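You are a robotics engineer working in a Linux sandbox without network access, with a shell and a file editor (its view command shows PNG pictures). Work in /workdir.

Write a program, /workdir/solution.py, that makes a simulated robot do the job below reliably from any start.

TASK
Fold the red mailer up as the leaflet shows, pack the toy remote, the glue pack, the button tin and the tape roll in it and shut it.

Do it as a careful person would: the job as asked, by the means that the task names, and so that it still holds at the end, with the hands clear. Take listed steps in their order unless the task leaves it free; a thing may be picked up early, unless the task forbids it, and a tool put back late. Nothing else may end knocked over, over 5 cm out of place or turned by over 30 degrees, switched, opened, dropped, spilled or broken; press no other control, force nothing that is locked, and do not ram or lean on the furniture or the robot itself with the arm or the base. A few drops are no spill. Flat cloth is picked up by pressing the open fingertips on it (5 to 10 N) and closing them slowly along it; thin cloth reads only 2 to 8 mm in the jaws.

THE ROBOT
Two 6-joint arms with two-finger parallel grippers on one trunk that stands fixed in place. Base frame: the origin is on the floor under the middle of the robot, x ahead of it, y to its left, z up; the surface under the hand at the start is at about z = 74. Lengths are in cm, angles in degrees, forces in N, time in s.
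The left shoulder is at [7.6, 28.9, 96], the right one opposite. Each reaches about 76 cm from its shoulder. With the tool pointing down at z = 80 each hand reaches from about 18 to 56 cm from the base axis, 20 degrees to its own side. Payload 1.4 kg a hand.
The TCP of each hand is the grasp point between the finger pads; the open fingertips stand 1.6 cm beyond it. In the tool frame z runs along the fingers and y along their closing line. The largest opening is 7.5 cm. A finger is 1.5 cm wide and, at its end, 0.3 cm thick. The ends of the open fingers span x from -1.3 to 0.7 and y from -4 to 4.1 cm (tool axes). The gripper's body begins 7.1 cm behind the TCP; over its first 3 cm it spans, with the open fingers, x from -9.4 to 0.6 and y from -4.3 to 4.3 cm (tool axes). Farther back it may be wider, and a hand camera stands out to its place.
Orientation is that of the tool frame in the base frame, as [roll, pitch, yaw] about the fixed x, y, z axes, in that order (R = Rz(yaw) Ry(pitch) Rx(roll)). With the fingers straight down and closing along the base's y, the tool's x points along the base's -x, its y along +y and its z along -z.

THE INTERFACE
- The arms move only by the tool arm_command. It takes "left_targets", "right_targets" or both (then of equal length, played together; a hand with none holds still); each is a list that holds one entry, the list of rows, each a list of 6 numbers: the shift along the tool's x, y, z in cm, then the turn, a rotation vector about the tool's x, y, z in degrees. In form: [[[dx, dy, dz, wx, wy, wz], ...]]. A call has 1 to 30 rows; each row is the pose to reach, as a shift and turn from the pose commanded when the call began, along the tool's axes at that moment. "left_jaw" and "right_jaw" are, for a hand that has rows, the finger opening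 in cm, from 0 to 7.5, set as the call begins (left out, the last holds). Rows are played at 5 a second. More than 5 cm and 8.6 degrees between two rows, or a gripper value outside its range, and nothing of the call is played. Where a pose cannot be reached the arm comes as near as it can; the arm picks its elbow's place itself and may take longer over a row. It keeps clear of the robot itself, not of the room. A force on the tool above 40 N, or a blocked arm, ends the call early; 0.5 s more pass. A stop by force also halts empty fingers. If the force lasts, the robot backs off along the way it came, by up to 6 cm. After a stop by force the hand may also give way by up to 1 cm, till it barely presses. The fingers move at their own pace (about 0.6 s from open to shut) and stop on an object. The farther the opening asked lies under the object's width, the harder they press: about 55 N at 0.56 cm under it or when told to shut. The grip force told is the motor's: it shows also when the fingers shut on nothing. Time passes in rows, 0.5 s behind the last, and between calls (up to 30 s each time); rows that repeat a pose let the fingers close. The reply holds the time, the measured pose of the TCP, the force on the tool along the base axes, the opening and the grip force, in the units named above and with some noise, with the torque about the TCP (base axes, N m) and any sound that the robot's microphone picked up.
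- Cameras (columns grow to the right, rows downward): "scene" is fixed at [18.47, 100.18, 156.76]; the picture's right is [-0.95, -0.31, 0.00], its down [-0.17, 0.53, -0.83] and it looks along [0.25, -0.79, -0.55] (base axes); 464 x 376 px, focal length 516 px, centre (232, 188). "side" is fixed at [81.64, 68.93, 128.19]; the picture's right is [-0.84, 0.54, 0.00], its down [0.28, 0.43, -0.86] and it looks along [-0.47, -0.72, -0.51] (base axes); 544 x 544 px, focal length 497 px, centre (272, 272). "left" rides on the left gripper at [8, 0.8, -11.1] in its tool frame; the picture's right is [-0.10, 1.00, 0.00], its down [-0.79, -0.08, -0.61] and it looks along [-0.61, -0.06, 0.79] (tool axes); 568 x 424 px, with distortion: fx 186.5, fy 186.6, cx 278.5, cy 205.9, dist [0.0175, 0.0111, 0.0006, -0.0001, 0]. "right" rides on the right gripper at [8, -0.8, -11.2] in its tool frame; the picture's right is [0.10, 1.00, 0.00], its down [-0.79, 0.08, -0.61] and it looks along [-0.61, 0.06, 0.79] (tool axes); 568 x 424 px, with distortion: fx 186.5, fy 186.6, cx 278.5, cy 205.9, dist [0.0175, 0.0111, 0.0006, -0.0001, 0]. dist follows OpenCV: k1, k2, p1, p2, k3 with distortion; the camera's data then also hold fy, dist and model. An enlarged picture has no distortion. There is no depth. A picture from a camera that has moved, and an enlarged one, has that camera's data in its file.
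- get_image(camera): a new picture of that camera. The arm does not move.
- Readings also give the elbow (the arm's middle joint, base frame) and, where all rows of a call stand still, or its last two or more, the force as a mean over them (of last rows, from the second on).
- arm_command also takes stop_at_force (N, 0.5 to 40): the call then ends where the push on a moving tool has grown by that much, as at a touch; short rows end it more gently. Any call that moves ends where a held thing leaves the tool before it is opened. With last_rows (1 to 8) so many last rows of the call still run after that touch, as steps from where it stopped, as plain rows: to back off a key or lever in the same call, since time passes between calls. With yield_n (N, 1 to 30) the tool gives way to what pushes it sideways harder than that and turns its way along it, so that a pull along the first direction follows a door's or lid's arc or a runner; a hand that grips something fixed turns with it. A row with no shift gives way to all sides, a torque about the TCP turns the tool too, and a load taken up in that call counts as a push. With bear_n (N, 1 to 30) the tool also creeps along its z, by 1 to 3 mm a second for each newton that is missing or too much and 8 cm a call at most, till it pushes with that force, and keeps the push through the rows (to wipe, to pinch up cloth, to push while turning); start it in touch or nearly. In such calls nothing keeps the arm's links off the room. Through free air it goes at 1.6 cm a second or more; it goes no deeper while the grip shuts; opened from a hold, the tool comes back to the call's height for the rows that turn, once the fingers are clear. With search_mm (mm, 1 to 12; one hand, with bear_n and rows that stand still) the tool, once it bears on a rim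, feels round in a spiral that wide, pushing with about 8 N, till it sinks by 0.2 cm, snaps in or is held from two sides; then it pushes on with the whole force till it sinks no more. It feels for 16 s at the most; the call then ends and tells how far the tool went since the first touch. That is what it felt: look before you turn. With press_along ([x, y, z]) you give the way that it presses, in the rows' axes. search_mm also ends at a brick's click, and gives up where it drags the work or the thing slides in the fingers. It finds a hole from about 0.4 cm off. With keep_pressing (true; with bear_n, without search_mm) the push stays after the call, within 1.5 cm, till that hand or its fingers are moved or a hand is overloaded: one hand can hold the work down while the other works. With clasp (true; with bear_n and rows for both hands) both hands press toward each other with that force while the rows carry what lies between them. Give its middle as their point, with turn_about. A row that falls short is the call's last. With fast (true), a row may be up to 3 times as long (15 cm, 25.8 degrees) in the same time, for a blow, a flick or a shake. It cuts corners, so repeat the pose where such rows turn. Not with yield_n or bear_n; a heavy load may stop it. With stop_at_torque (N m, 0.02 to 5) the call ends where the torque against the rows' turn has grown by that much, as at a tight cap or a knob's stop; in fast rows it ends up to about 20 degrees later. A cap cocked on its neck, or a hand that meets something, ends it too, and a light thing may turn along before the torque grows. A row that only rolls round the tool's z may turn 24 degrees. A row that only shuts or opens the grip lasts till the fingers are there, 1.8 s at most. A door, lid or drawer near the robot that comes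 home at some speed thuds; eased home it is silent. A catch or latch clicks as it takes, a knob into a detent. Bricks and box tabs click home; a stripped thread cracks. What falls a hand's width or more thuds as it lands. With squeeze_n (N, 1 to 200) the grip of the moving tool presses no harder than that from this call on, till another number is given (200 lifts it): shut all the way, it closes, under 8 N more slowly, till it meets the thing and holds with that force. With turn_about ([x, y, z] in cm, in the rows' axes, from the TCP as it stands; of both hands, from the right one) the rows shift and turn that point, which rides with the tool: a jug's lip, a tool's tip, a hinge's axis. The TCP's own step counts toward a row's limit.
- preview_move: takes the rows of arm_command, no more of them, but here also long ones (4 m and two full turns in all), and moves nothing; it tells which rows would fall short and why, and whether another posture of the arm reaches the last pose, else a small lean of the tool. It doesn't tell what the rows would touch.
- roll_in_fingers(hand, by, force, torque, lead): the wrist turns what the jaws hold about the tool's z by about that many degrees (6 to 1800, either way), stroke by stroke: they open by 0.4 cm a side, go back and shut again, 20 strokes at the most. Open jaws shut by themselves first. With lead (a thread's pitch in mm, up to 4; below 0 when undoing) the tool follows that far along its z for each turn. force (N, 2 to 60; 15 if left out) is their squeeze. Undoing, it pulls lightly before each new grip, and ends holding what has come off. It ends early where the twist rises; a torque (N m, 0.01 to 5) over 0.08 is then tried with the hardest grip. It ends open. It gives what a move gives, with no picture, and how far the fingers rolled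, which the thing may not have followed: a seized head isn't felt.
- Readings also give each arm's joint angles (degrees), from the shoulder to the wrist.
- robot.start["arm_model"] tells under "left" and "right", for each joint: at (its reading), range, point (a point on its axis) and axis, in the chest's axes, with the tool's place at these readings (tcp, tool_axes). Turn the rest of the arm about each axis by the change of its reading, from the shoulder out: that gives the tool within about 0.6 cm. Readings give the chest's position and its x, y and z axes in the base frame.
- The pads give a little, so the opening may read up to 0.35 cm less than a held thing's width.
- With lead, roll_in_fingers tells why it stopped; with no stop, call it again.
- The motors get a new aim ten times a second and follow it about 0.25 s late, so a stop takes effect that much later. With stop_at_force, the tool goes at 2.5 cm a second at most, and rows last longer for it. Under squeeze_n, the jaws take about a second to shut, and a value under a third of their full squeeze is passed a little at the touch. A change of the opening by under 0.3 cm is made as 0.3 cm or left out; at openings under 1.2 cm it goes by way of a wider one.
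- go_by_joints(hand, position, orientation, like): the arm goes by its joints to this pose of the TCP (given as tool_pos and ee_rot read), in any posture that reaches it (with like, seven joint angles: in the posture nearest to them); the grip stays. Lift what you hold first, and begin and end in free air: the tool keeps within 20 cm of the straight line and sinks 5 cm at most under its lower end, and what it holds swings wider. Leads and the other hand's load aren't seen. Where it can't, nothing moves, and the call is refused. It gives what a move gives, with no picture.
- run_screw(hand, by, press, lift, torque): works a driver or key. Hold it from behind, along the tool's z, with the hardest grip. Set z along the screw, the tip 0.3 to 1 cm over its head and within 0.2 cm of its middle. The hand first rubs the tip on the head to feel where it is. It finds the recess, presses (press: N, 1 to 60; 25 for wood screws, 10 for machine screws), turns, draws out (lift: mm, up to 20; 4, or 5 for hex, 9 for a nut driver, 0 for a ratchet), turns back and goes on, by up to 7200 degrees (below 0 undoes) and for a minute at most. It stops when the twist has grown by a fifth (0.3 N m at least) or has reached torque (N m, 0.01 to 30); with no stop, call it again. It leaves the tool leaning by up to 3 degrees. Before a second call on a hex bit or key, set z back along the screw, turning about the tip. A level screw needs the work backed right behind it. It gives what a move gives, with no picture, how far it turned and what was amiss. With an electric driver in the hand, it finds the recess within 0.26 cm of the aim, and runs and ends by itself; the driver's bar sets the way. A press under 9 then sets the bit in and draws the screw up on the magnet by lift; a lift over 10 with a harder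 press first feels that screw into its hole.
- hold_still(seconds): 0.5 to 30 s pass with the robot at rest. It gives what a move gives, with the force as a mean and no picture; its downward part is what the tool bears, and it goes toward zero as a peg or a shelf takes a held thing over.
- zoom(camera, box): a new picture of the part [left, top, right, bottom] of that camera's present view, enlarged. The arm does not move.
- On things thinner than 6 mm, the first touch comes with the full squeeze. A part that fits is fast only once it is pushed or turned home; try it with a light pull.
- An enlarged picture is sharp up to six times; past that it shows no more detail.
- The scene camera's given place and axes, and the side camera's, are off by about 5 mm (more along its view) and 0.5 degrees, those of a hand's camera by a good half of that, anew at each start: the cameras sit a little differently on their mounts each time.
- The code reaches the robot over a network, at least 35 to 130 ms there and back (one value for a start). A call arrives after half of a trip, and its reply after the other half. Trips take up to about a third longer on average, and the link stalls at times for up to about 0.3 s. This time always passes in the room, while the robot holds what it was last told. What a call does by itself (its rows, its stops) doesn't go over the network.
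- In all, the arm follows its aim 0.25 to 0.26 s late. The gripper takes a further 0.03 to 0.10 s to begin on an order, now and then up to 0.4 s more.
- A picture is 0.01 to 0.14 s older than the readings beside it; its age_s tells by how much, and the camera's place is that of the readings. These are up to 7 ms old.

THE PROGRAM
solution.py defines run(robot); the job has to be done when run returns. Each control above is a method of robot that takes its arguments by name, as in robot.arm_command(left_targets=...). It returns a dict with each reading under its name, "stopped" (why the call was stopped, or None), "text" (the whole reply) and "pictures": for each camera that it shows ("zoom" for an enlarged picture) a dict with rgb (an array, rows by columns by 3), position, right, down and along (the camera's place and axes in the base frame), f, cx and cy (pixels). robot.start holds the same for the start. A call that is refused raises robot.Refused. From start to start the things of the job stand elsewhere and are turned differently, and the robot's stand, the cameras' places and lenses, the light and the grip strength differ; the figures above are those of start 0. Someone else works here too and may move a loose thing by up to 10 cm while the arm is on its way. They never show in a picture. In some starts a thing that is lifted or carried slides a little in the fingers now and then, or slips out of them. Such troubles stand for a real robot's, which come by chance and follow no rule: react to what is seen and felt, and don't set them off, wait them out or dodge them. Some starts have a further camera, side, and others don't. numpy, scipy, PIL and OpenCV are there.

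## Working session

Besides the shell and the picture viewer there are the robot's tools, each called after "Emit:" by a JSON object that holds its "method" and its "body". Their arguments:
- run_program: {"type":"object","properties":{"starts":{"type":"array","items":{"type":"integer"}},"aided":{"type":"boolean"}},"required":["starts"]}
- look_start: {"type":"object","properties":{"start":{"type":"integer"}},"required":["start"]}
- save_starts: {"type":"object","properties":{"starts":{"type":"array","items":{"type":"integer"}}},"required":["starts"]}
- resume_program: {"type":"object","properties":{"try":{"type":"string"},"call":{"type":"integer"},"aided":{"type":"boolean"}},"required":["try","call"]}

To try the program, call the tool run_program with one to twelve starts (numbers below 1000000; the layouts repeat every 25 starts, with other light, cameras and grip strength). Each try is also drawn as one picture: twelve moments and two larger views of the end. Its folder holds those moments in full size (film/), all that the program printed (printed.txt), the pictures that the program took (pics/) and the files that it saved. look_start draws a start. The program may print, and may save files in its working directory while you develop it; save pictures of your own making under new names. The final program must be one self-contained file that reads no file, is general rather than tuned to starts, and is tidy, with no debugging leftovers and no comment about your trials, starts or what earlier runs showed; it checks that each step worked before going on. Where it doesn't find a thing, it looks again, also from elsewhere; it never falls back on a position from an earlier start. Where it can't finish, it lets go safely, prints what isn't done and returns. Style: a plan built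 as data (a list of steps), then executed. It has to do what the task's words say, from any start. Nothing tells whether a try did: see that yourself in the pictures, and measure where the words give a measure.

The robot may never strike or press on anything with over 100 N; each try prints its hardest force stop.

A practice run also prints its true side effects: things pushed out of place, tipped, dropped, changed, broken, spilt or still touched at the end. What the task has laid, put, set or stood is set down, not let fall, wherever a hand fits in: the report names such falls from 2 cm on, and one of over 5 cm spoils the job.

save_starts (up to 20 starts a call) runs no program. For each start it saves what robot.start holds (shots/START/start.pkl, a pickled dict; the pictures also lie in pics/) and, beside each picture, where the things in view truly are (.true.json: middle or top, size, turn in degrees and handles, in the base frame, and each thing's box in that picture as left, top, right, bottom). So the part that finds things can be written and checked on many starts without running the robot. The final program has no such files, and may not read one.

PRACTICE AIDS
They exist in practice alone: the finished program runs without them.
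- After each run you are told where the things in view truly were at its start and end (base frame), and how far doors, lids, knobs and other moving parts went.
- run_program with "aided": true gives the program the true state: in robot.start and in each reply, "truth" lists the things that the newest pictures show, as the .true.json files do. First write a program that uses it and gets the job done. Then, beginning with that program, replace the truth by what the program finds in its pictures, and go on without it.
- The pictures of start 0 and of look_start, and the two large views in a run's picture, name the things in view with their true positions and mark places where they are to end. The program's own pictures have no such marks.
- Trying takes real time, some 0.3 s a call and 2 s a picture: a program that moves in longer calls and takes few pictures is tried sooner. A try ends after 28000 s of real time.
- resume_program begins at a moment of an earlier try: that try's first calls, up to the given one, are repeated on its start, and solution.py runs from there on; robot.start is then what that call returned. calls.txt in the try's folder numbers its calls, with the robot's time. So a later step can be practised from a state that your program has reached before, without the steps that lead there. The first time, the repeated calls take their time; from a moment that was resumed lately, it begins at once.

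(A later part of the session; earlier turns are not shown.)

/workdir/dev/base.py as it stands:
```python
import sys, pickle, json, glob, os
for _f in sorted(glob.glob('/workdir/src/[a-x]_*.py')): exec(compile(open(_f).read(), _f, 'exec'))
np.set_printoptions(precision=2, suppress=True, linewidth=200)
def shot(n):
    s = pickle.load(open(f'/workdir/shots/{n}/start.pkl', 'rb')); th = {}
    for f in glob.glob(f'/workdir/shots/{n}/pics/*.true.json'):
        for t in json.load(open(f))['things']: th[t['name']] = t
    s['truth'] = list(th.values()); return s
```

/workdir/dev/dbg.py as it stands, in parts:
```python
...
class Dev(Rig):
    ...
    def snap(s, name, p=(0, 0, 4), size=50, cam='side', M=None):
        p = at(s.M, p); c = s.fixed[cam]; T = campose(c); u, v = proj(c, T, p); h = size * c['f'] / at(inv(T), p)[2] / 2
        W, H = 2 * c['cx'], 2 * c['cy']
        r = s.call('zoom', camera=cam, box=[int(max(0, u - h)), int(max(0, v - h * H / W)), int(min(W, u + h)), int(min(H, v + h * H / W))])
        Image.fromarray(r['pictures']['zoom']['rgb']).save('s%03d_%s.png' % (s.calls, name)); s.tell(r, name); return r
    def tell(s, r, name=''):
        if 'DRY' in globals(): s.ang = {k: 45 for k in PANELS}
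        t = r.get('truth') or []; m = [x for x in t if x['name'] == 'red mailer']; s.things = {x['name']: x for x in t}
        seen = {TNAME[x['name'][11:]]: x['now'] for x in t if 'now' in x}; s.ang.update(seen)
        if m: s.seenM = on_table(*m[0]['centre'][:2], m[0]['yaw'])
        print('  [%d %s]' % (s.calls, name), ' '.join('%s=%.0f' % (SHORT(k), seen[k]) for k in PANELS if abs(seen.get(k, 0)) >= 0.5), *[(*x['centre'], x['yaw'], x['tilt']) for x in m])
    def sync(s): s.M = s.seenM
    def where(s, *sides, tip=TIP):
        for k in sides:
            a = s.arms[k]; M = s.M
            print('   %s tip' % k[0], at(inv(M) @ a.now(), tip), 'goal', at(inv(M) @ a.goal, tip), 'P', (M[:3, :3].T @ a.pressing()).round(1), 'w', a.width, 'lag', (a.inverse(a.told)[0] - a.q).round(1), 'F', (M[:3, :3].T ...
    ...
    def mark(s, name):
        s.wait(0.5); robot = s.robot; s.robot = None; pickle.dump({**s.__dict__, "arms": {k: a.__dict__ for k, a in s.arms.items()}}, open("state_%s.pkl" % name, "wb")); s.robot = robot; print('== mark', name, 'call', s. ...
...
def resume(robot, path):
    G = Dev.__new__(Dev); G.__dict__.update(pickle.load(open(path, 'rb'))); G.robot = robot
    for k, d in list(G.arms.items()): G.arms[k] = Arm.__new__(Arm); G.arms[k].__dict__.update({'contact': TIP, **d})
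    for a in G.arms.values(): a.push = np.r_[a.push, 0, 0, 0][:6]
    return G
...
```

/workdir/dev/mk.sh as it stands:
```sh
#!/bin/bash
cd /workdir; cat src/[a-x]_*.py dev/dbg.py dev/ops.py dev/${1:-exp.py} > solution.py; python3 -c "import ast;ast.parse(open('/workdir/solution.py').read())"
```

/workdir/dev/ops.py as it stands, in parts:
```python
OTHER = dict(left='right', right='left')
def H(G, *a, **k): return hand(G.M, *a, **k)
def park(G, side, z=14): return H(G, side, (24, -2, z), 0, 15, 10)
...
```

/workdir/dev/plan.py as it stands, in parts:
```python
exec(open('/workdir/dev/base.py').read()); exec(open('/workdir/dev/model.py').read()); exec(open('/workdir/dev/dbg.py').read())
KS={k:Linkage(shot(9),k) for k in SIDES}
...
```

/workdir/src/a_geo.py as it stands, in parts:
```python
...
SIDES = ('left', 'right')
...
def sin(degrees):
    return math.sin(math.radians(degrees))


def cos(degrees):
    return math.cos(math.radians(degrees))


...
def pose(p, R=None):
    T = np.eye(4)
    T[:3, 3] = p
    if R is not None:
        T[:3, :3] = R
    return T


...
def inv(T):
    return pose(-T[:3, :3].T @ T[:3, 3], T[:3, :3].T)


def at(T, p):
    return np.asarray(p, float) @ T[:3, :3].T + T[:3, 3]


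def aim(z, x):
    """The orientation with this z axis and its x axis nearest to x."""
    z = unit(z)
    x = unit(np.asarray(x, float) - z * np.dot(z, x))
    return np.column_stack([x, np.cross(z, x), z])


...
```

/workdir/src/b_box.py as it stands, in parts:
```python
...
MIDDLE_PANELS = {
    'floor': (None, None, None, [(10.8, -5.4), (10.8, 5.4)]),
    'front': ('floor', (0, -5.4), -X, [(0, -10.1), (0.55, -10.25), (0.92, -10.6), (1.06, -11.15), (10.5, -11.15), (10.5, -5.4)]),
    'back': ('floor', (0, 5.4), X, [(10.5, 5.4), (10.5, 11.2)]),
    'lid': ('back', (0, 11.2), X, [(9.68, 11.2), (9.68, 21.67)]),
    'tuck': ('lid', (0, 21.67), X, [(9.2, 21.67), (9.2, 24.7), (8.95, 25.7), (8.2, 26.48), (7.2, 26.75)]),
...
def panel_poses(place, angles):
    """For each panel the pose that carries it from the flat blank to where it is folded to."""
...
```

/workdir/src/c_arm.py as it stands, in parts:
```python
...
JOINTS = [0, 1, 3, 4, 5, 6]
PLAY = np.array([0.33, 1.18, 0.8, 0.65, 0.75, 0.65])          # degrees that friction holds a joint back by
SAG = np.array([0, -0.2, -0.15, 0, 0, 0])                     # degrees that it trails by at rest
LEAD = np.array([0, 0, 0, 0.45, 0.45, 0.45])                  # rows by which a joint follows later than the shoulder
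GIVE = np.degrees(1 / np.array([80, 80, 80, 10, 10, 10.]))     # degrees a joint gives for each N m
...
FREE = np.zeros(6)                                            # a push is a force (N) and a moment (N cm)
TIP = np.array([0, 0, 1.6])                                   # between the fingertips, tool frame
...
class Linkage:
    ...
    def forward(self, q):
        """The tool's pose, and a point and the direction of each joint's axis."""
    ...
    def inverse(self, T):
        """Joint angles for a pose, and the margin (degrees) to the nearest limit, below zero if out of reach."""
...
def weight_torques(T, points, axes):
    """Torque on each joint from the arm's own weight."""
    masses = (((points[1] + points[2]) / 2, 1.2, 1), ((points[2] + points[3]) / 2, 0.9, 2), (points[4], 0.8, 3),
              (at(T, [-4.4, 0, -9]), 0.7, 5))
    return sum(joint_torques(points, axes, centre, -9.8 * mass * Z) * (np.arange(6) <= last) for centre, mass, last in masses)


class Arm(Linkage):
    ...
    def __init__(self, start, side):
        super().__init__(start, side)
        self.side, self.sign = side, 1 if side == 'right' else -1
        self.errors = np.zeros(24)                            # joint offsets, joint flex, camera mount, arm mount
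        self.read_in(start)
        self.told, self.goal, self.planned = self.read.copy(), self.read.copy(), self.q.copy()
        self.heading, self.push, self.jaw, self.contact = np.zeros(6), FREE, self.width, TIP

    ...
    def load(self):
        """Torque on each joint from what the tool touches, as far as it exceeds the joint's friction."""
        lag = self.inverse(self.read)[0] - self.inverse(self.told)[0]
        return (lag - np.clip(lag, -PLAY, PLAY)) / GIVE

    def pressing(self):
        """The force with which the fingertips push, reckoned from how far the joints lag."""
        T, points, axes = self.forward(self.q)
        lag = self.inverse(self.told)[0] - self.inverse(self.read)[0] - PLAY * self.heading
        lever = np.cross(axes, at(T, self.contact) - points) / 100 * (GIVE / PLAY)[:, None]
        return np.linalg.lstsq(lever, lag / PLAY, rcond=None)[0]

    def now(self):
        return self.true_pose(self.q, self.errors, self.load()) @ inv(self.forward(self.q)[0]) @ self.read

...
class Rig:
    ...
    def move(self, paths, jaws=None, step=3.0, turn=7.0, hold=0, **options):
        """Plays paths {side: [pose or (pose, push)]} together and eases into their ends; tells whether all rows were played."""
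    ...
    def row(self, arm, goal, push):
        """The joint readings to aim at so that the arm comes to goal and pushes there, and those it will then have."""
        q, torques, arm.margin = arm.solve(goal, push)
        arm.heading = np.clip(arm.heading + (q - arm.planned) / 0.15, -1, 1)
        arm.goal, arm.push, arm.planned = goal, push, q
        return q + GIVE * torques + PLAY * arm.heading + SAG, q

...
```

```bash
cd /workdir; python3 - <<'EOF'
s=open('src/c_arm.py').read()
old=s[s.index("PLAY = np.array"):s.index("LEAD = np.array")]
new='''PLAY = np.array([0.39, 0.36, 0.25, 0.55, 0.6, 0.65])          # degrees that friction holds a free joint back by
DRAG = np.array([0.1, 0.11, 0.12, 0.3, 1.0, 0.7])             # and more for each N m that its motor gives
SAG = np.array([0, -0.015, -0.035, -0.1, -0.25, 0])           # degrees it trails by for each N m of the arm's weight
'''
s=s.replace(old,new)
s=s.replace("self.heading, self.push, self.jaw, self.contact = np.zeros(6), FREE, self.width, TIP","self.heading, self.play, self.push, self.jaw, self.contact = np.zeros(6), 2 * PLAY, FREE, self.width, TIP")
s=s.replace("return (lag - np.clip(lag, -PLAY, PLAY)) / GIVE","return (lag - np.clip(lag, -self.play, self.play)) / GIVE")
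s=s.replace("self.inverse(self.read)[0] - PLAY * self.heading","self.inverse(self.read)[0] - self.play * self.heading")
s=s.replace("(GIVE / PLAY)[:, None]","(GIVE / self.play)[:, None]").replace("lag / PLAY, rcond","lag / self.play, rcond")
s=s.replace('''        arm.goal, arm.push, arm.planned = goal, push, q
        return q + GIVE * torques + PLAY * arm.heading + SAG, q''','''        weight = weight_torques(*arm.forward(q))
        arm.goal, arm.push, arm.planned, arm.play = goal, push, q, PLAY + DRAG * abs(torques - weight)
        return q + GIVE * torques + arm.play * arm.heading + SAG * weight, q''')
open('src/c_arm.py','w').write(s)
s=open('dev/dbg.py').read()
s=s.replace("{'contact': TIP, **d}","{'contact': TIP, 'play': 2 * PLAY, **d}")
open('dev/dbg.py','w').write(s)
EOF
cat dev/plan.py; sed -n 1,200p dev/model.py
```

```text
exec(open('/workdir/dev/base.py').read()); exec(open('/workdir/dev/model.py').read()); exec(open('/workdir/dev/dbg.py').read())
KS={k:Linkage(shot(9),k) for k in SIDES}
M=on_table(42.2,4.6,-92)
H=lambda *a,**k: hand(M,*a,**k)
# dev only: clearance model and viewer
from scipy.spatial import cKDTree
from PIL import Image
def _box(x0,x1,y0,y1,z0,z1,s=0.8):
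    g=[np.linspace(a,b,max(2,int(abs(b-a)/s)+1)) for a,b in ((x0,x1),(y0,y1),(z0,z1))]
    P=np.stack(np.meshgrid(*g,indexing='ij'),-1); m=np.ones(P.shape[:3],bool); m[1:-1,1:-1,1:-1]=False; return P[m]
def _cyl(a,b,r,s=1.2):
    a,b=np.array(a,float),np.array(b,float); d=unit(b-a); e=unit(np.cross(d,[.3,.5,.81])); f=np.cross(d,e)
    t=np.linspace(0,1,max(2,int(np.linalg.norm(b-a)/s)+1)); an=np.linspace(0,2*np.pi,max(6,int(6.28*r/s)),endpoint=False)
    ring=np.outer(np.cos(an),e)+np.outer(np.sin(an),f)
    return np.vstack([(a+np.outer(t,b-a))[:,None]+r*ring[None]][0].reshape(-1,3).tolist()+[*(a+r*.5*ring),*(b+r*.5*ring),a,b])
_F=[]
for t in np.arange(0,7.31,0.3):
    xl=np.interp(t,[0,0.4,3.7,5.2,6.1,7.3],[-0.7,-1.1,-4.0,-6.2,-9.3,-9.3]); xr=np.interp(t,[0,7.3],[0.6,1.0]); th=np.interp(t,[0,2,3,5,6,7.3],[0.27,0.55,0.8,1.6,2.2,2.3])
    for x in np.linspace(xl,xr,max(3,int((xr-xl)/0.4)+1)): _F+=[(x,0,1.6-t),(x,th,1.6-t)]
_F=np.array(_F); _B=_box(-9.2,0.8,-4.4,4.4,-5.8,-8.2); _W=np.vstack([_cyl((-4.4,0,-8),(-4.4,0,-19.7),2.9),_box(-9.3,-7,-1.4,1.4,-8,-10.8)])
_C=np.vstack([_box(7.3,10,-1.9,1.9,-10.6,-13.4),_cyl((-1.5,0,-12.8),(7.5,0,-12),0.5)])
def parts(K,T,jaw):
    q,m=K.inverse(T); F,p,a=K.forward(q); W=at(F,K.wrist); o=-a[4]*np.sign(a[4]@(W-p[4]))
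    return {'f+':at(F,_F+[0,jaw/2,0]),'f-':at(F,_F*[1,-1,1]-[0,jaw/2,0]),'body':at(F,_B),'wrist':at(F,_W),'cam':at(F,_C),
      'motor':_cyl(W+3*o,W+8.8*o,3.0),'j4':_cyl(p[3]-3.5*a[3],p[3]+3.5*a[3],3.2),'fore':_cyl(p[3],p[2]+unit(np.cross(p[3]-p[2],a[2]))*5,2.6,2),'upper':_cyl(p[1],p[2],3.5,3)},q,m
def panel_dist(P,poses):
    out={}
    for n,T in poses.items():
        q=at(inv(T),P); o=PANELS[n][3]; lo,hi=o.min(0),o.max(0)
        near=(np.abs(q[:,2]-.15)<3)&(q[:,0]>lo[0]-3)&(q[:,0]<hi[0]+3)&(q[:,1]>lo[1]-3)&(q[:,1]<hi[1]+3)
        if not near.any(): continue
        q=q[near]; h=cv2.convexHull(o.astype(np.float32))[:,0].astype(float); e=np.roll(h,-1,0)-h; nn=np.stack([e[:,1],-e[:,0]],1)/np.linalg.norm(e,axis=1)[:,None]
        d=np.maximum(0,((q[:,None,:2]-h[None])*nn[None]).sum(-1).max(1)); out[n]=float(np.hypot(d,np.maximum(0,np.abs(q[:,2]-.15)-.15)).min())
    return out
def clear(KS,hands,M,ang,lim=1.0):
    S={k:parts(KS[k],*v) for k,v in hands.items()}; poses=panel_poses(M,ang); msg=[]
    for k,(pp,q,m) in S.items():
        if m<4: msg.append('%s LIMIT %.0f %s'%(k[0],m,q.round(0)))
        for n,P in pp.items():
            if n in('upper',): continue
            if n[0]!='f' or n=='fore':
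                if P[:,2].min()<TABLE+1.2: msg.append('%s.%s/table %.1f'%(k[0],n,P[:,2].min()-TABLE))
            for pn,d in panel_dist(P,poses).items():
                if d<lim: msg.append('%s.%s/%s %.1f'%(k[0],n,pn.replace('right ','R').replace('left ','L'),d))
    if len(S)==2:
        best=min((cKDTree(P).query(Q)[0].min(),a,b) for a,P in S['left'][0].items() for b,Q in S['right'][0].items())
        if best[0]<5: msg.append('ARMS %.1f %s-%s'%best)
    return msg,S
def draw(S,M,ang,view,size=330,scale=6.,mid=(0,0,9)):
    az,el=view; d=M[:3,:3]@np.array([sin(az)*cos(el),-cos(az)*cos(el),sin(el)]); r=M[:3,:3]@np.array([cos(az),sin(az),0]); u=np.cross(d,r); c=at(M,mid)
    px=lambda P: (np.stack([(P-c)@r,-(P-c)@u],1)*scale+size/2).astype(np.int32)
    im=np.full((size,size,3),255,np.uint8); items=[]
    for n,T in panel_poses(M,ang).items():
        P=at(T,np.c_[PANELS[n][3],np.full(len(PANELS[n][3]),.15)]); items.append(((P.mean(0)-c)@d-(30 if n=='floor' and el>5 else 0),px(P),(230,90,90)))
    for k,(pp,q,m) in S.items():
        for n,P in pp.items(): items.append(((P.mean(0)-c)@d,cv2.convexHull(px(P))[:,0],(90,170,90) if k=='left' else (90,120,220)))
    for _,P,col in sorted(items,key=lambda t:t[0]):
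        o=im.copy(); cv2.fillPoly(o,[P],col); im=cv2.addWeighted(o,.55,im,.45,0); cv2.polylines(im,[P],True,(0,0,0),1,cv2.LINE_AA)
    return im
def sheet(cases,KS,M,views=((0,0),(90,0),(0,89)),out='/tmp/a.png',cols=2,**kw):
    ims=[]
    for name,hands,ang in cases:
        msg,S=clear(KS,hands,M,ang); print(name,'|',' ; '.join(msg),'|',*[s[1].round(0) for s in S.values()])
        im=np.hstack([draw(S,M,ang,v,**kw) for v in views]); cv2.putText(im,name,(4,14),0,.5,(0,0,0),1); ims.append(im)
    while len(ims)%cols: ims.append(ims[0]*0)
    Image.fromarray(np.vstack([np.hstack(ims[i:i+cols]) for i in range(0,len(ims),cols)])).save(out)
```

```bash
cd /workdir; ls dev/old; grep -l "ear" runs/0[012]*/solution.py | head -30; for r in runs/01[0-9]_start9 runs/02[0-4]_start9; do echo $r $(grep -c . $r/printed.txt) $(grep -o -E "R[A-Z]{1,2}=[0-9]+" $r/printed.txt | sort -t= -k2 -n | tail -2); done
```

```text
core.py
dbg.py
dry.py
e1.py
e2.py
exp.py
exp018.py
kp.py
mk.sh
runs/012_start9/solution.py
runs/017_start9/solution.py
runs/018_start9/solution.py
runs/019_start9/solution.py
runs/020_start9/solution.py
runs/021_start9/solution.py
runs/022_start9/solution.py
runs/023_start9/solution.py
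runs/024_start9/solution.py
runs/025_start9/solution.py
runs/026_start9/solution.py
runs/027_start9/solution.py
runs/028_start9/solution.py
runs/029_start9/solution.py
runs/010_start9 25
runs/011_start9 18 ROW=14 RWT=14
runs/012_start9 22
runs/013_start9 34 RFE=22 RFE=36
runs/014_start9 69 RFE=104 RFE=108
runs/015_start9 59 RFE=113 RFE=140
runs/016_start9 38 RFE=172 RFE=172
runs/017_start9 18
runs/018_start9 31
runs/019_start9 43
runs/020_start9 44
runs/021_start9 40
runs/022_start9 30
runs/023_start9 30
runs/024_start9 60 RO=1 RO=1
```

```bash
cd /workdir; sed -n '/^def run/,$p' runs/015_start9/solution.py | cut -c1-260; grep -E "^\s*\[" runs/015_start9/printed.txt | cut -c1-110 | head -30; sed -n '/^def run/,$p' runs/011_start9/solution.py | cut -c1-260; cut -c1-140 runs/011_start9/printed.txt
```

```text
def run(robot):
    G, M = begin(robot)
    L = lambda z, v=0: tipat(M, [-8, 1, z], [0.2, 0, -1], [0, -1, 0], (0, -3.75, 1.6))
    L = lambda z, v=0: tipat(M, [-12, -1 + v, z], [0, 0, -1], [0, -1, 0])
    G.go(left=L(8)); G.go(left=[L(1), L(-5)], step=1); where(G, M, 'left')
    jaw = 4; tip = (0, -jaw / 2, 1.6)
    def R(u, z, t=15):
        s, c = sc(t); return tipat(M, [u, -7.7, z], [-s, 0, -c], [0, -1, 0], tip)
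    def A(r, a, t): s, c = sc(a); return R(10.5 + r * c, 0.15 + r * s, t)
    see = lambda n: snap(G, n, at(M, [12, -6, 3]), size=24, cam='scene')
    G.go(right=[R(17, 8), R(16.5, 1.5)], right_jaw=jaw)
    G.go(right=R(16.5, -0.3), step=0.5); G.go(right=R(12.5, -0.3), step=0.5)
    G.go(right=[R(10.5 + 2.0 * sc(a)[1], 0.3 + 3.2 * sc(a)[0]) for a in (10, 20, 30, 45, 60, 75)], step=0.4); where(G, M, 'right', tip=tip); see('up')
    G.go(right=[R(15, 3), R(21, 3, 25)], step=1); see('free'); jaw = 0; tip = (0, 0, 1.6)
    G.go(right=R(18, 0.2, 25), right_jaw=0)
    T = lambda a: 25 * min(1, (120 - a) / 60)
    for top in (45, 70, 100, 120, 145):
        G.go(right=[R(14, 0.2, 25)] + [A(3.3, a, T(a)) for a in np.linspace(10, top, 7)], step=1); where(G, M, 'right', tip=tip); see('at%d' % top)
        G.go(right=[A(3.3, a, T(a)) for a in np.linspace(top, 10, 7)] + [R(18, 0.5, 25)], step=1); see('free')
        if top == 100:
            G.call('hold_still', seconds=20); see('rested')
            G.go(right=[R(14, 0.2, 25)] + [A(3.3, a, T(a)) for a in np.linspace(10, top, 7)], step=1); G.call('hold_still', seconds=20); see('held')
            G.go(right=[A(3.3, a, T(a)) for a in np.linspace(top, 10, 7)] + [R(18, 0.5, 25)], step=1); see('free')
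    G.go(right=R(18, 9), step=2)
    r = see('away'); M = truthM(r)
    # front wall, firm push
    G.go(right=tipat(M, [14, -14, 12], [0, 0, -1], [0, -1, 0]))
    G.go(left=L(3)); L = lambda z: tipat(M, [-9, 2, z], [0, 0, -1], [-0.7, -0.7, 0])
    G.go(left=[L(3), L(-6)], step=1)
    see = lambda n: snap(G, n, at(M, [3, -9, 2]), size=20, cam='side')
    for t, deep in ((10, 4.), (0, 4.)):
        s, c = sc(t); jaw = 0; tip = (0, 0, 1.6)
        F = lambda v, z: tipat(M, [7, v, z], [0, s, -c], [1, 0, 0], tip)
        G.go(right=[F(-13, 9), F(-12.5, 2)], right_jaw=jaw)
        G.go(right=F(-12.5, -0.5), step=0.5); where(G, M, 'right', tip=tip)
        G.go(right=F(-11.15 + deep, -0.5), step=0.5); where(G, M, 'right', tip=tip); see('push')
        for z in (0.3, 0.8, 1.3, 1.8, 2.4, 3.0, 3.6):
            G.go(right=F(-11.15 + deep + 0.1 * z, z), step=0.3); where(G, M, 'right', tip=tip)
            if z in (0.8, 1.8, 3.6): see('z')
        G.go(right=F(-13, 4), step=1); r = see('free'); M = truthM(r)
  [up] RFE=35 [([42.2, 4.6, 74.1], -92.0, 0)]
  [free] RFE=14 [([42.2, 4.6, 74.1], -92.0, 0)]
  [at45] RFE=39 [([42.2, 4.6, 74.1], -92.0, 0)]
  [free] RFE=18 [([42.2, 4.6, 74.1], -92.0, 0)]
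  [at70] RFE=69 [([42.2, 4.6, 74.1], -92.0, 0)]
  [free] RFE=33 [([42.2, 4.6, 74.1], -92.0, 0)]
  [at100] RFE=93 [([42.2, 4.6, 74.1], -92.0, 0)]
  [free] RFE=47 [([42.2, 4.6, 74.1], -92.0, 0)]
  [rested] RFE=47 [([42.2, 4.6, 74.1], -92.0, 0)]
  [held] RFE=93 [([42.2, 4.6, 74.1], -92.0, 0)]
  [free] RFE=53 [([42.2, 4.6, 74.1], -92.0, 0)]
  [at120] RFE=113 [([42.2, 4.6, 74.1], -92.0, 0)]
  [free] RFE=59 [([42.2, 4.6, 74.1], -92.0, 0)]
  [at145] RFE=140 [([42.2, 4.6, 74.1], -92.0, 0)]
  [free] RFE=74 [([42.2, 4.6, 74.1], -92.0, 0)]
  [away] RFE=74 [([42.2, 4.6, 74.1], -92.0, 0)]
  [push] RFE=74 [([42.3, 4.6, 74.1], -92.0, 0)]
  [z] RFE=74 [([42.5, 4.5, 74.1], -91.0, 0)]
  [z] RFE=74 FW=4 [([42.5, 4.5, 74.1], -91.0, 0)]
  [z] RFE=74 [([42.5, 4.5, 74.1], -91.0, 0)]
  [free] RFE=74 [([42.5, 4.5, 74.1], -91.0, 0)]
  [push] RFE=74 [([42.5, 4.5, 74.1], -91.0, 0)]
  [z] RFE=74 [([42.5, 4.5, 74.1], -91.0, 0)]
  [z] RFE=74 [([42.5, 4.5, 74.1], -91.0, 0)]
  [z] RFE=74 [([42.5, 4.5, 74.1], -91.0, 0)]
  [free] RFE=74 [([42.5, 4.5, 74.1], -91.0, 0)]
def run(robot):
    G, M = begin(robot)
    L = lambda z: tipat(M, [-11.5, 1, z], [0, 0, -1], [0, -1, 0])
    G.go(left=L(8)); G.go(left=[L(1), L(-5)], step=1)
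    jaw = 4; tip = (0, -jaw / 2, 1.6); s, c = sc(15)
    def R(u, z): return tipat(M, [u, 0, z], [-s, 0, -c], [0, -1, 0], tip)
    see = lambda n: snap(G, n, at(M, [15, 0, 4]), size=26, cam='scene')
    G.go(right=[R(24, 10), R(24, 1.5)], right_jaw=jaw)
    G.go(right=R(24, -0.3), step=0.5); G.go(right=R(20.7, -0.3), step=0.5)
    def arc(a0, a1, r): return [R(10.8 + r * sc(a)[1], 0.15 + r * sc(a)[0]) for a in np.linspace(a0, a1, 8)]
    for a0, a1 in ((2, 20), (20, 35), (35, 50)):
        G.go(right=arc(a0, a1, 10.0), step=0.4); where(G, M, 'right', tip=tip); see('a%d' % a1)
    G.go(right=[R(25, 11)], step=1); see('free')
    jaw = 4; tip = (0, jaw / 2, 1.6); s, c = sc(5)
    def F(v, z): return tipat(M, [1, v, z], [0, s, -c], [1, 0, 0], tip)
    see = lambda n: snap(G, n, at(M, [0, -7, 3]), size=40, cam='side')
    G.go(right=[R(20, 16), F(-13, 12), F(-12.5, 1.5)])
    G.go(right=F(-12.5, -0.4), step=0.5); where(G, M, 'right', tip=tip)
    G.go(right=F(-7, -0.4), step=0.5); where(G, M, 'right', tip=tip)
    for a in (8, 16, 24, 32, 45):
        s_, c_ = sc(a); G.go(right=F(-5.4 - 1.6 * c_, 0.6 + 1.6 * s_ + 0.04 * a), step=0.2); where(G, M, 'right', tip=tip)
    see('up')
    G.go(right=F(-13, 6), step=1); see('free')
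   r tip [21.82  0.03  3.11] goal [20.2  -0.    3.57] F [ 4.17  1.05 -3.  ] w 4.03 q [14. 41. 94. 42. 77. 18.]
  [a20] RIW=7 RWT=7 ROW=8 [([42.2, 4.6, 74.1], -92.0, 0)]
   r tip [20.74  0.02  5.44] goal [18.99 -0.    5.89] F [ 4.4   0.15 -2.8 ] w 4.03 q [16. 40. 91. 47. 78. 20.]
  [a35] RIW=13 RWT=14 ROW=14 [([42.2, 4.6, 74.1], -92.0, 0)]
   r tip [17.73 -0.01  7.36] goal [17.23 -0.    7.81] F [ 0.29  0.41 -2.9 ] w 4.0 q [19. 39. 87. 50. 76. 23.]
  [a50] RWT=3 RIW=-2 [([42.2, 4.6, 74.1], -92.0, 0)]
  [free] RIW=-2 RWT=3 [([42.2, 4.6, 74.1], -92.0, 0)]
  !! right hand out of reach, approached as far as the arm can: row 15 (row 15: the arm would meet the other arm; short by 1.5 cm and 6.0 de
   r tip [  2.83 -11.19  11.16] goal [  1.  -12.5  -0.4] F [0.39 0.21 2.  ] w 4.0 q [ 53.  40.  75.  62.  92. -22.]
   r tip [ 3.65 -5.87 11.04] goal [ 1.  -7.  -0.4] F [ 6.04 -6.89 -0.6 ] w 4.0 q [ 47.  47.  64.  66.  92. -28.]
   r tip [ 3.26 -5.38 13.3 ] goal [ 1.   -6.98  1.14] F [ 3.2  -2.89 -2.5 ] w 4.0 q [ 47.  47.  59.  70.  92. -28.]
   r tip [ 3.37 -5.35 13.71] goal [ 1.   -6.94  1.68] F [ 2.04 -4.03 -2.9 ] w 4.0 q [ 47.  47.  58.  71.  92. -28.]
   r tip [ 3.43 -5.36 14.22] goal [ 1.   -6.86  2.21] F [ 2.02 -3.53 -1.9 ] w 4.0 q [ 47.  47.  57.  72.  92. -28.]
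   r tip [ 3.37 -5.24 14.82] goal [ 1.   -6.76  2.73] F [ 3.31 -3.09 -2.7 ] w 4.0 q [ 46.  47.  55.  73.  92. -28.]
   r tip [ 3.31 -4.97 16.3 ] goal [ 1.   -6.53  3.53] F [ 4.82 -6.24 -2.8 ] w 4.0 q [ 46.  47.  52.  76.  92. -29.]
  [up]  [([42.2, 4.6, 74.1], -92.0, 0)]
  !! right hand out of reach, approached as far as the arm can: row 6 (row 6: the arm would meet the other arm; short by 1.2 cm and 0.0 degr
  [free]  [([42.2, 4.6, 74.1], -92.0, 0)]
```

```bash
cd /workdir; cat >> dev/ops.py <<'EOF'
I4 = np.eye(4)
def spot(panel, point, **ang):
    ang = {k.replace('_', ' ') if k in ('front', 'back', 'lid', 'tuck') else 'right ' + k.replace('_', ' '): v for k, v in ang.items()}
    T = panel_poses(I4, ang)[panel if panel in MIDDLE_PANELS else 'right ' + panel]
    return T if point is None else at(T, point)
def attach(G, side, panel, point, z, x, tip=TIP, push=(0, 0, 0), moment=(0, 0, 0), **ang):
    P = spot(panel, None, **ang); m = np.array([1 if side == 'right' else -1, 1, 1])
    R = aim(P[:3, :3] @ z * m, P[:3, :3] @ x * m)
    return G.M @ pose(at(P, point) * m - R @ (np.array(tip, float) * (1, m[0], 1)), R), np.r_[G.M[:3, :3] @ (np.array(push, float) * m), G.M[:3, :3] @ (np.array(moment, float) * m * m[0])]
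def press(G, side, u, v, f=16, tilt=12, pitch=5):
    G.arms[side].contact = TIP; P = lambda z, f=0: H(G, side, (u, v, z), 0, tilt, pitch, push=(0, 0, -f))
    G.move({side: [P(11), P(1.5)]}, {side: 0}); G.move({side: [P(0.3), P(0.3, f)]}, step=1)
    return [P(0.3), P(11)]
def front_ear(G, side, top=157):
    o = OTHER[side]; a = G.arms[side]; w = G.ang['front']; a.contact = TIP
    def see(n): G.snap(n, (a.sign * 10, -4, 3), size=30); G.where(side)
    E = lambda e, s=2.3, m=0: attach(G, side, 'front ear', (14.3, -5.4 - s, 0.15), Y, -X, moment=(0, 0, m), front=w, front_ear=e)
    G.move({side: [E(12, 11)]}, {side: 4.5}); up = press(G, o, 6.5, 1)
    G.move({side: [E(12)]}, step=2); G.move({side: [E(12)]}, {side: 0}, hold=3); see('grasp')
    G.move({side: [E(e, m=e / 18) for e in np.linspace(12, top, 9)]}, turn=8, hold=5); see('folded')
    G.move({side: [E(e) for e in np.linspace(top, 88, 5)]}, turn=8); G.move({side: [E(88), E(88), E(88, 11)]}, {side: 3.5}); G.move({o: up + [park(G, o)]}); see('free'); G.sync()
def nip(G, side, crease, edge, v, tilts, widths, f=14, name='nip'):
    a = G.arms[side]; u0 = edge + 0.75 - 7.5
    def F(z, t, f=0, w=7.5, share=1):
        a.contact = np.array((0, -a.sign * w / 2, 1.6))
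        return H(G, side, (min(u0 + (7.5 - w) / 2, edge - w), v, z), 0, t, 0, (0, -w / 2, 1.6), (0, 0, -f), (0, (1 - share) * f * w, 0))
    G.move({side: [F(10, 3), F(2, 3)]}, {side: 7.5}); G.move({side: [F(0.3, 3), F(0.3, 3.5, f, share=0.75)]}, step=1)
    pc = math.degrees(math.asin(-a.sign * (inv(G.M) @ a.now())[0, 2])); print('   contact tilt', pc)
    G.move({side: [F(0.3, pc + 0.7, f)]})
    for w, t in zip(widths, tilts):
        G.move({side: [F(0.3, pc + 0.7, f, w)] if t is None else [F(0.3, t, f, w)]}, {side: w}, hold=1, turn=4); G.snap(name, (a.sign * edge, v, 2), size=24); G.where(side, tip=a.contact)
    G.move({side: [F(0.3, t, 0, w), F(0.3, t, 0, w)]}); G.move({side: [F(1.5, t, 0, w), F(4, -10, 0, w), F(7, 10, 0, w)]}, {side: min(7.5, w + 1.0)}); G.snap('free', (a.sign * edge, v, 2), size=24); G.sync()
def back_ear(G, side, top=163):
    o = OTHER[side]; a = G.arms[side]
    def see(n): G.snap(n, (a.sign * 10, 6, 3), size=30); G.where(side)
    nip(G, side, 10.5, 15.35, 7.6, (None, None, -15, -35), (6.0, 5.2, 5.2, 4.85)); a.contact = TIP
    if G.ang[side + ' back ear'] < 10: return
    def A(e, r=3.4):
        f = min(e, 150) / 60
        return H(G, side, spot('back ear', (10.5 + r, 7.4, -0.3), back_ear=e), 0, np.interp(e, (15, 120), (40, 0)), 0, push=(-f * sin(e), 0, f * cos(e)))
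    G.move({side: [H(G, side, (17, 7.4, 6), 0, 40, 0), H(G, side, (16.7, 7.4, 1.5), 0, 40, 0)]}, {side: 0}); up = press(G, o, 5, 2)
    G.move({side: [H(G, side, (16.5, 7.4, 0.55), 0, 40, 0), A(15)]}, step=0.7); see('under')
    G.move({side: [A(e) for e in np.linspace(15, top, 11)]}, step=1, turn=4, hold=5); see('folded')
    G.move({side: [A(140), A(115), A(90), A(75), A(75, 9)], o: [G.arms[o].goal] * 3 + up}, step=1.5); see('free'); G.sync()
EOF
cat > dev/exp.py <<'EOF'
def run(robot):
    G = resume(robot, '/workdir/runs/032_start9/state_front.pkl')
    G.move({'right': park(G, 'right')})
    for k in ('right', 'left'): front_ear(G, k)
    G.mark('fears')
    for k in ('left', 'right'):
        back_ear(G, k); G.move({j: park(G, j) for j in SIDES})
    G.mark('ears')
EOF
sed -i "s/if 'DRY' in globals(): s.ang = {k: 45 for k in PANELS}/if 'DRY' in globals(): s.ang = {k: 83 if k == 'front' else 45 for k in PANELS}/" dev/dbg.py
bash dev/mk.sh; python3 dev/dry.py 9 38 3 -89 | grep -E "IK|ARMS|Error|top|tilt|mark"
```

```text
  ARMS call 49 gap 3.6 row 27
  ARMS call 50 gap 3.6 row 0
  ARMS call 52 gap 3.7 row 0
  ARMS call 62 gap 3.2 row 24
  ARMS call 63 gap 3.2 row 0
  ARMS call 65 gap 3.3 row 0
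== mark fears call 69
   contact tilt 5.1296328678900736
  IK left margin -2 [ 32.  85.  24.  87. 112.  35.]
  IK left margin -9 [ 33.  86.  24.  89. 115.  37.]
  IK left margin -13 [ 34.  86.  24.  90. 116.  38.]
  IK left margin -16 [ 34.  87.  24.  91. 117.  39.]
  IK left margin -16 [ 34.  87.  24.  91. 118.  39.]
  IK left margin -16 [ 34.  87.  24.  92. 118.  39.]
  IK left margin -16 [ 34.  86.  24.  92. 118.  39.]
  IK left margin -16 [ 34.  86.  24.  92. 118.  39.]
  IK left margin -16 [ 34.  86.  24.  92. 118.  39.]
  IK left margin -16 [ 34.  85.  24.  94. 118.  39.]
  IK left margin -5 [ 32.  83.  24.  91. 114.  35.]
  IK right margin -4 [32. 70. 24. 85. 86. 32.]
   contact tilt 4.276785683655544
  IK right margin -1 [33. 82. 24. 80. 98. 34.]
  IK right margin -6 [ 34.  82.  24.  81. 100.  35.]
  IK right margin -8 [ 34.  83.  24.  82. 101.  35.]
  IK right margin -9 [ 34.  83.  24.  82. 101.  36.]
  IK right margin -16 [ 35.  83.  24.  84. 104.  37.]
  IK right margin -23 [ 36.  84.  24.  86. 107.  39.]
  IK right margin -31 [ 37.  85.  24.  88. 110.  40.]
  IK right margin -39 [ 38.  86.  24.  90. 113.  42.]
  IK right margin -44 [ 38.  86.  24.  91. 114.  44.]
  IK right margin -46 [ 38.  87.  24.  92. 115.  44.]
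  IK right margin -47 [ 38.  87.  24.  92. 115.  44.]
  IK right margin -47 [ 38.  87.  24.  93. 116.  44.]
  IK right margin -47 [ 38.  86.  24.  93. 116.  44.]
  IK right margin -47 [ 39.  86.  24.  93. 116.  44.]
  IK right margin -47 [ 39.  86.  24.  93. 116.  44.]
  IK right margin -47 [ 38.  85.  24.  95. 116.  44.]
  IK right margin -34 [ 37.  83.  24.  92. 112.  41.]
  IK right margin -22 [ 36.  81.  24.  89. 107.  38.]
  IK right margin -11 [ 34.  79.  24.  87. 102.  36.]
  IK right margin -2 [33. 77. 24. 84. 97. 33.]
== mark ears call 118
```

```bash
cd /workdir; ls; ls dev src; cat src/a_geo.py src/b_box.py
```

```text
dev
pics
runs
shots
solution.py
src
start0
tools
dev:
base.py
calfit.py
calmodel.py
dbg.py
dry.py
exp.py
fric.py
lib0.py
mk.sh
model.py
old
ops.py
plan.py
rect.py
state_front32.pkl
top.py

src:
a_geo.py
b_box.py
c_arm.py
import cmath
import math

import cv2
import numpy as np
from scipy.optimize import least_squares
from scipy.spatial.transform import Rotation

TABLE = 74.0
SIDES = ('left', 'right')
X, Y, Z = np.eye(3)


# ---------------------------------------------------------------- geometry

def unit(v):
    v = np.asarray(v, float)
    return v / math.sqrt(v @ v)


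def sin(degrees):
    return math.sin(math.radians(degrees))


def cos(degrees):
    return math.cos(math.radians(degrees))


def wrap(degrees, period=360):
    return (degrees + period / 2) % period - period / 2


def rot(axis, degrees):
    return cv2.Rodrigues(unit(axis) * math.radians(degrees))[0]


def rotvec(R):
    return np.degrees(Rotation.from_matrix(R).as_rotvec())


def pose(p, R=None):
    T = np.eye(4)
    T[:3, 3] = p
    if R is not None:
        T[:3, :3] = R
    return T


def about(point, axis, degrees):
    """The turn about a line."""
    R = rot(axis, degrees)
    return pose(point - R @ point, R)


def nudge(x):
    """The pose of a shift and a rotation vector in degrees."""
    return pose(x[:3], cv2.Rodrigues(np.radians(np.asarray(x[3:6], float)))[0])


def inv(T):
    return pose(-T[:3, :3].T @ T[:3, 3], T[:3, :3].T)


def at(T, p):
    return np.asarray(p, float) @ T[:3, :3].T + T[:3, 3]


def aim(z, x):
    """The orientation with this z axis and its x axis nearest to x."""
    z = unit(z)
    x = unit(np.asarray(x, float) - z * np.dot(z, x))
    return np.column_stack([x, np.cross(z, x), z])


def blend(A, B, s):
    turn = np.radians(rotvec(A[:3, :3].T @ B[:3, :3]))
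    return pose(A[:3, 3] + s * (B[:3, 3] - A[:3, 3]), A[:3, :3] @ cv2.Rodrigues(s * turn)[0])


def gap(A, B):
    """Distance and angle between two poses."""
    cosine = (np.trace(A[:3, :3].T @ B[:3, :3]) - 1) / 2
    return np.linalg.norm(A[:3, 3] - B[:3, 3]), math.degrees(math.acos(min(1, max(-1, cosine))))


def squared(columns):
    """The rotation matrix nearest to three rounded axes."""
    u, _, v = np.linalg.svd(np.column_stack(columns))
    return u @ v


def on_table(x, y, yaw):
    return pose([x, y, TABLE], rot(Z, yaw))


def heading(T):
    return math.degrees(math.atan2(T[1, 0], T[0, 0]))


# ---------------------------------------------------------------- the mailer
# Mailer frame: the origin lies under the middle of the floor, x points to the right side wall, y to the lid.

CARD = 0.3
# name: (parent, a point of the crease, the crease's axis, outline of the right half or of the right-hand flap)
MIDDLE_PANELS = {
    'floor': (None, None, None, [(10.8, -5.4), (10.8, 5.4)]),
    'front': ('floor', (0, -5.4), -X, [(0, -10.1), (0.55, -10.25), (0.92, -10.6), (1.06, -11.15), (10.5, -11.15), (10.5, -5.4)]),
    'back': ('floor', (0, 5.4), X, [(10.5, 5.4), (10.5, 11.2)]),
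    'lid': ('back', (0, 11.2), X, [(9.68, 11.2), (9.68, 21.67)]),
    'tuck': ('lid', (0, 21.67), X, [(9.2, 21.67), (9.2, 24.7), (8.95, 25.7), (8.2, 26.48), (7.2, 26.75)]),
}
FLAPS = {
    'front ear': ('front', (10.5, 0), -Y, [(10.5, -5.55), (10.5, -11), (12.9, -10.8), (15.35, -9.4), (15.35, -5.95), (15.05, -5.55)]),
    'back ear': ('back', (10.5, 0), -Y, [(10.5, 11), (10.5, 5.55), (15.05, 5.55), (15.35, 5.95), (15.35, 9.4), (12.9, 10.8)]),
    'outer': ('floor', (10.8, 0), -Y, [(10.8, 5.5), (10.8, -5.5), (16.63, -5.5), (16.63, 5.5)]),
    'top': ('outer', (16.63, 0), -Y, [(16.63, 5.13), (16.63, -5.13), (17.3, -5.1), (17.3, 5.1)]),
    'inner': ('top', (17.3, 0), -Y, [(17.3, 5.1), (17.3, -5.1), (22.7, -4.8), (22.7, 4.8)]),
    'wing': ('lid', (9.65, 0), -Y, [(9.68, 20.85), (9.68, 11.35), (10.6, 11.5), (11.6, 12.1), (12.6, 13.05), (13.6, 14.35),
                                   (14.5, 15.8), (14.5, 19.2)]),
}


def build_panels():
    """All panels as name: (parent, crease point, crease axis, anticlockwise outline), parents first."""
    panels = {}
    for name, (parent, point, axis, half) in MIDDLE_PANELS.items():
        outline = half + [(-u, v) for u, v in half[::-1] if u]
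        panels[name] = (parent, point and np.array([*point, CARD / 2]), axis, np.array(outline, float))
    for side, s in (('left', -1), ('right', 1)):
        for name, (parent, point, axis, outline) in FLAPS.items():
            parent = parent if parent in MIDDLE_PANELS else f'{side} {parent}'
            panels[f'{side} {name}'] = (parent, np.array([s * point[0], 0, CARD / 2]), s * axis, np.array(outline)[::s] * (s, 1))
    return panels


PANELS = build_panels()


def panel_poses(place, angles):
    """For each panel the pose that carries it from the flat blank to where it is folded to."""
    poses = {}
    for name, (parent, point, axis, _) in PANELS.items():
        angle = angles.get(name, 0)
        poses[name] = place if parent is None else poses[parent] @ about(point, axis, angle) if angle else poses[parent]
    return poses
```

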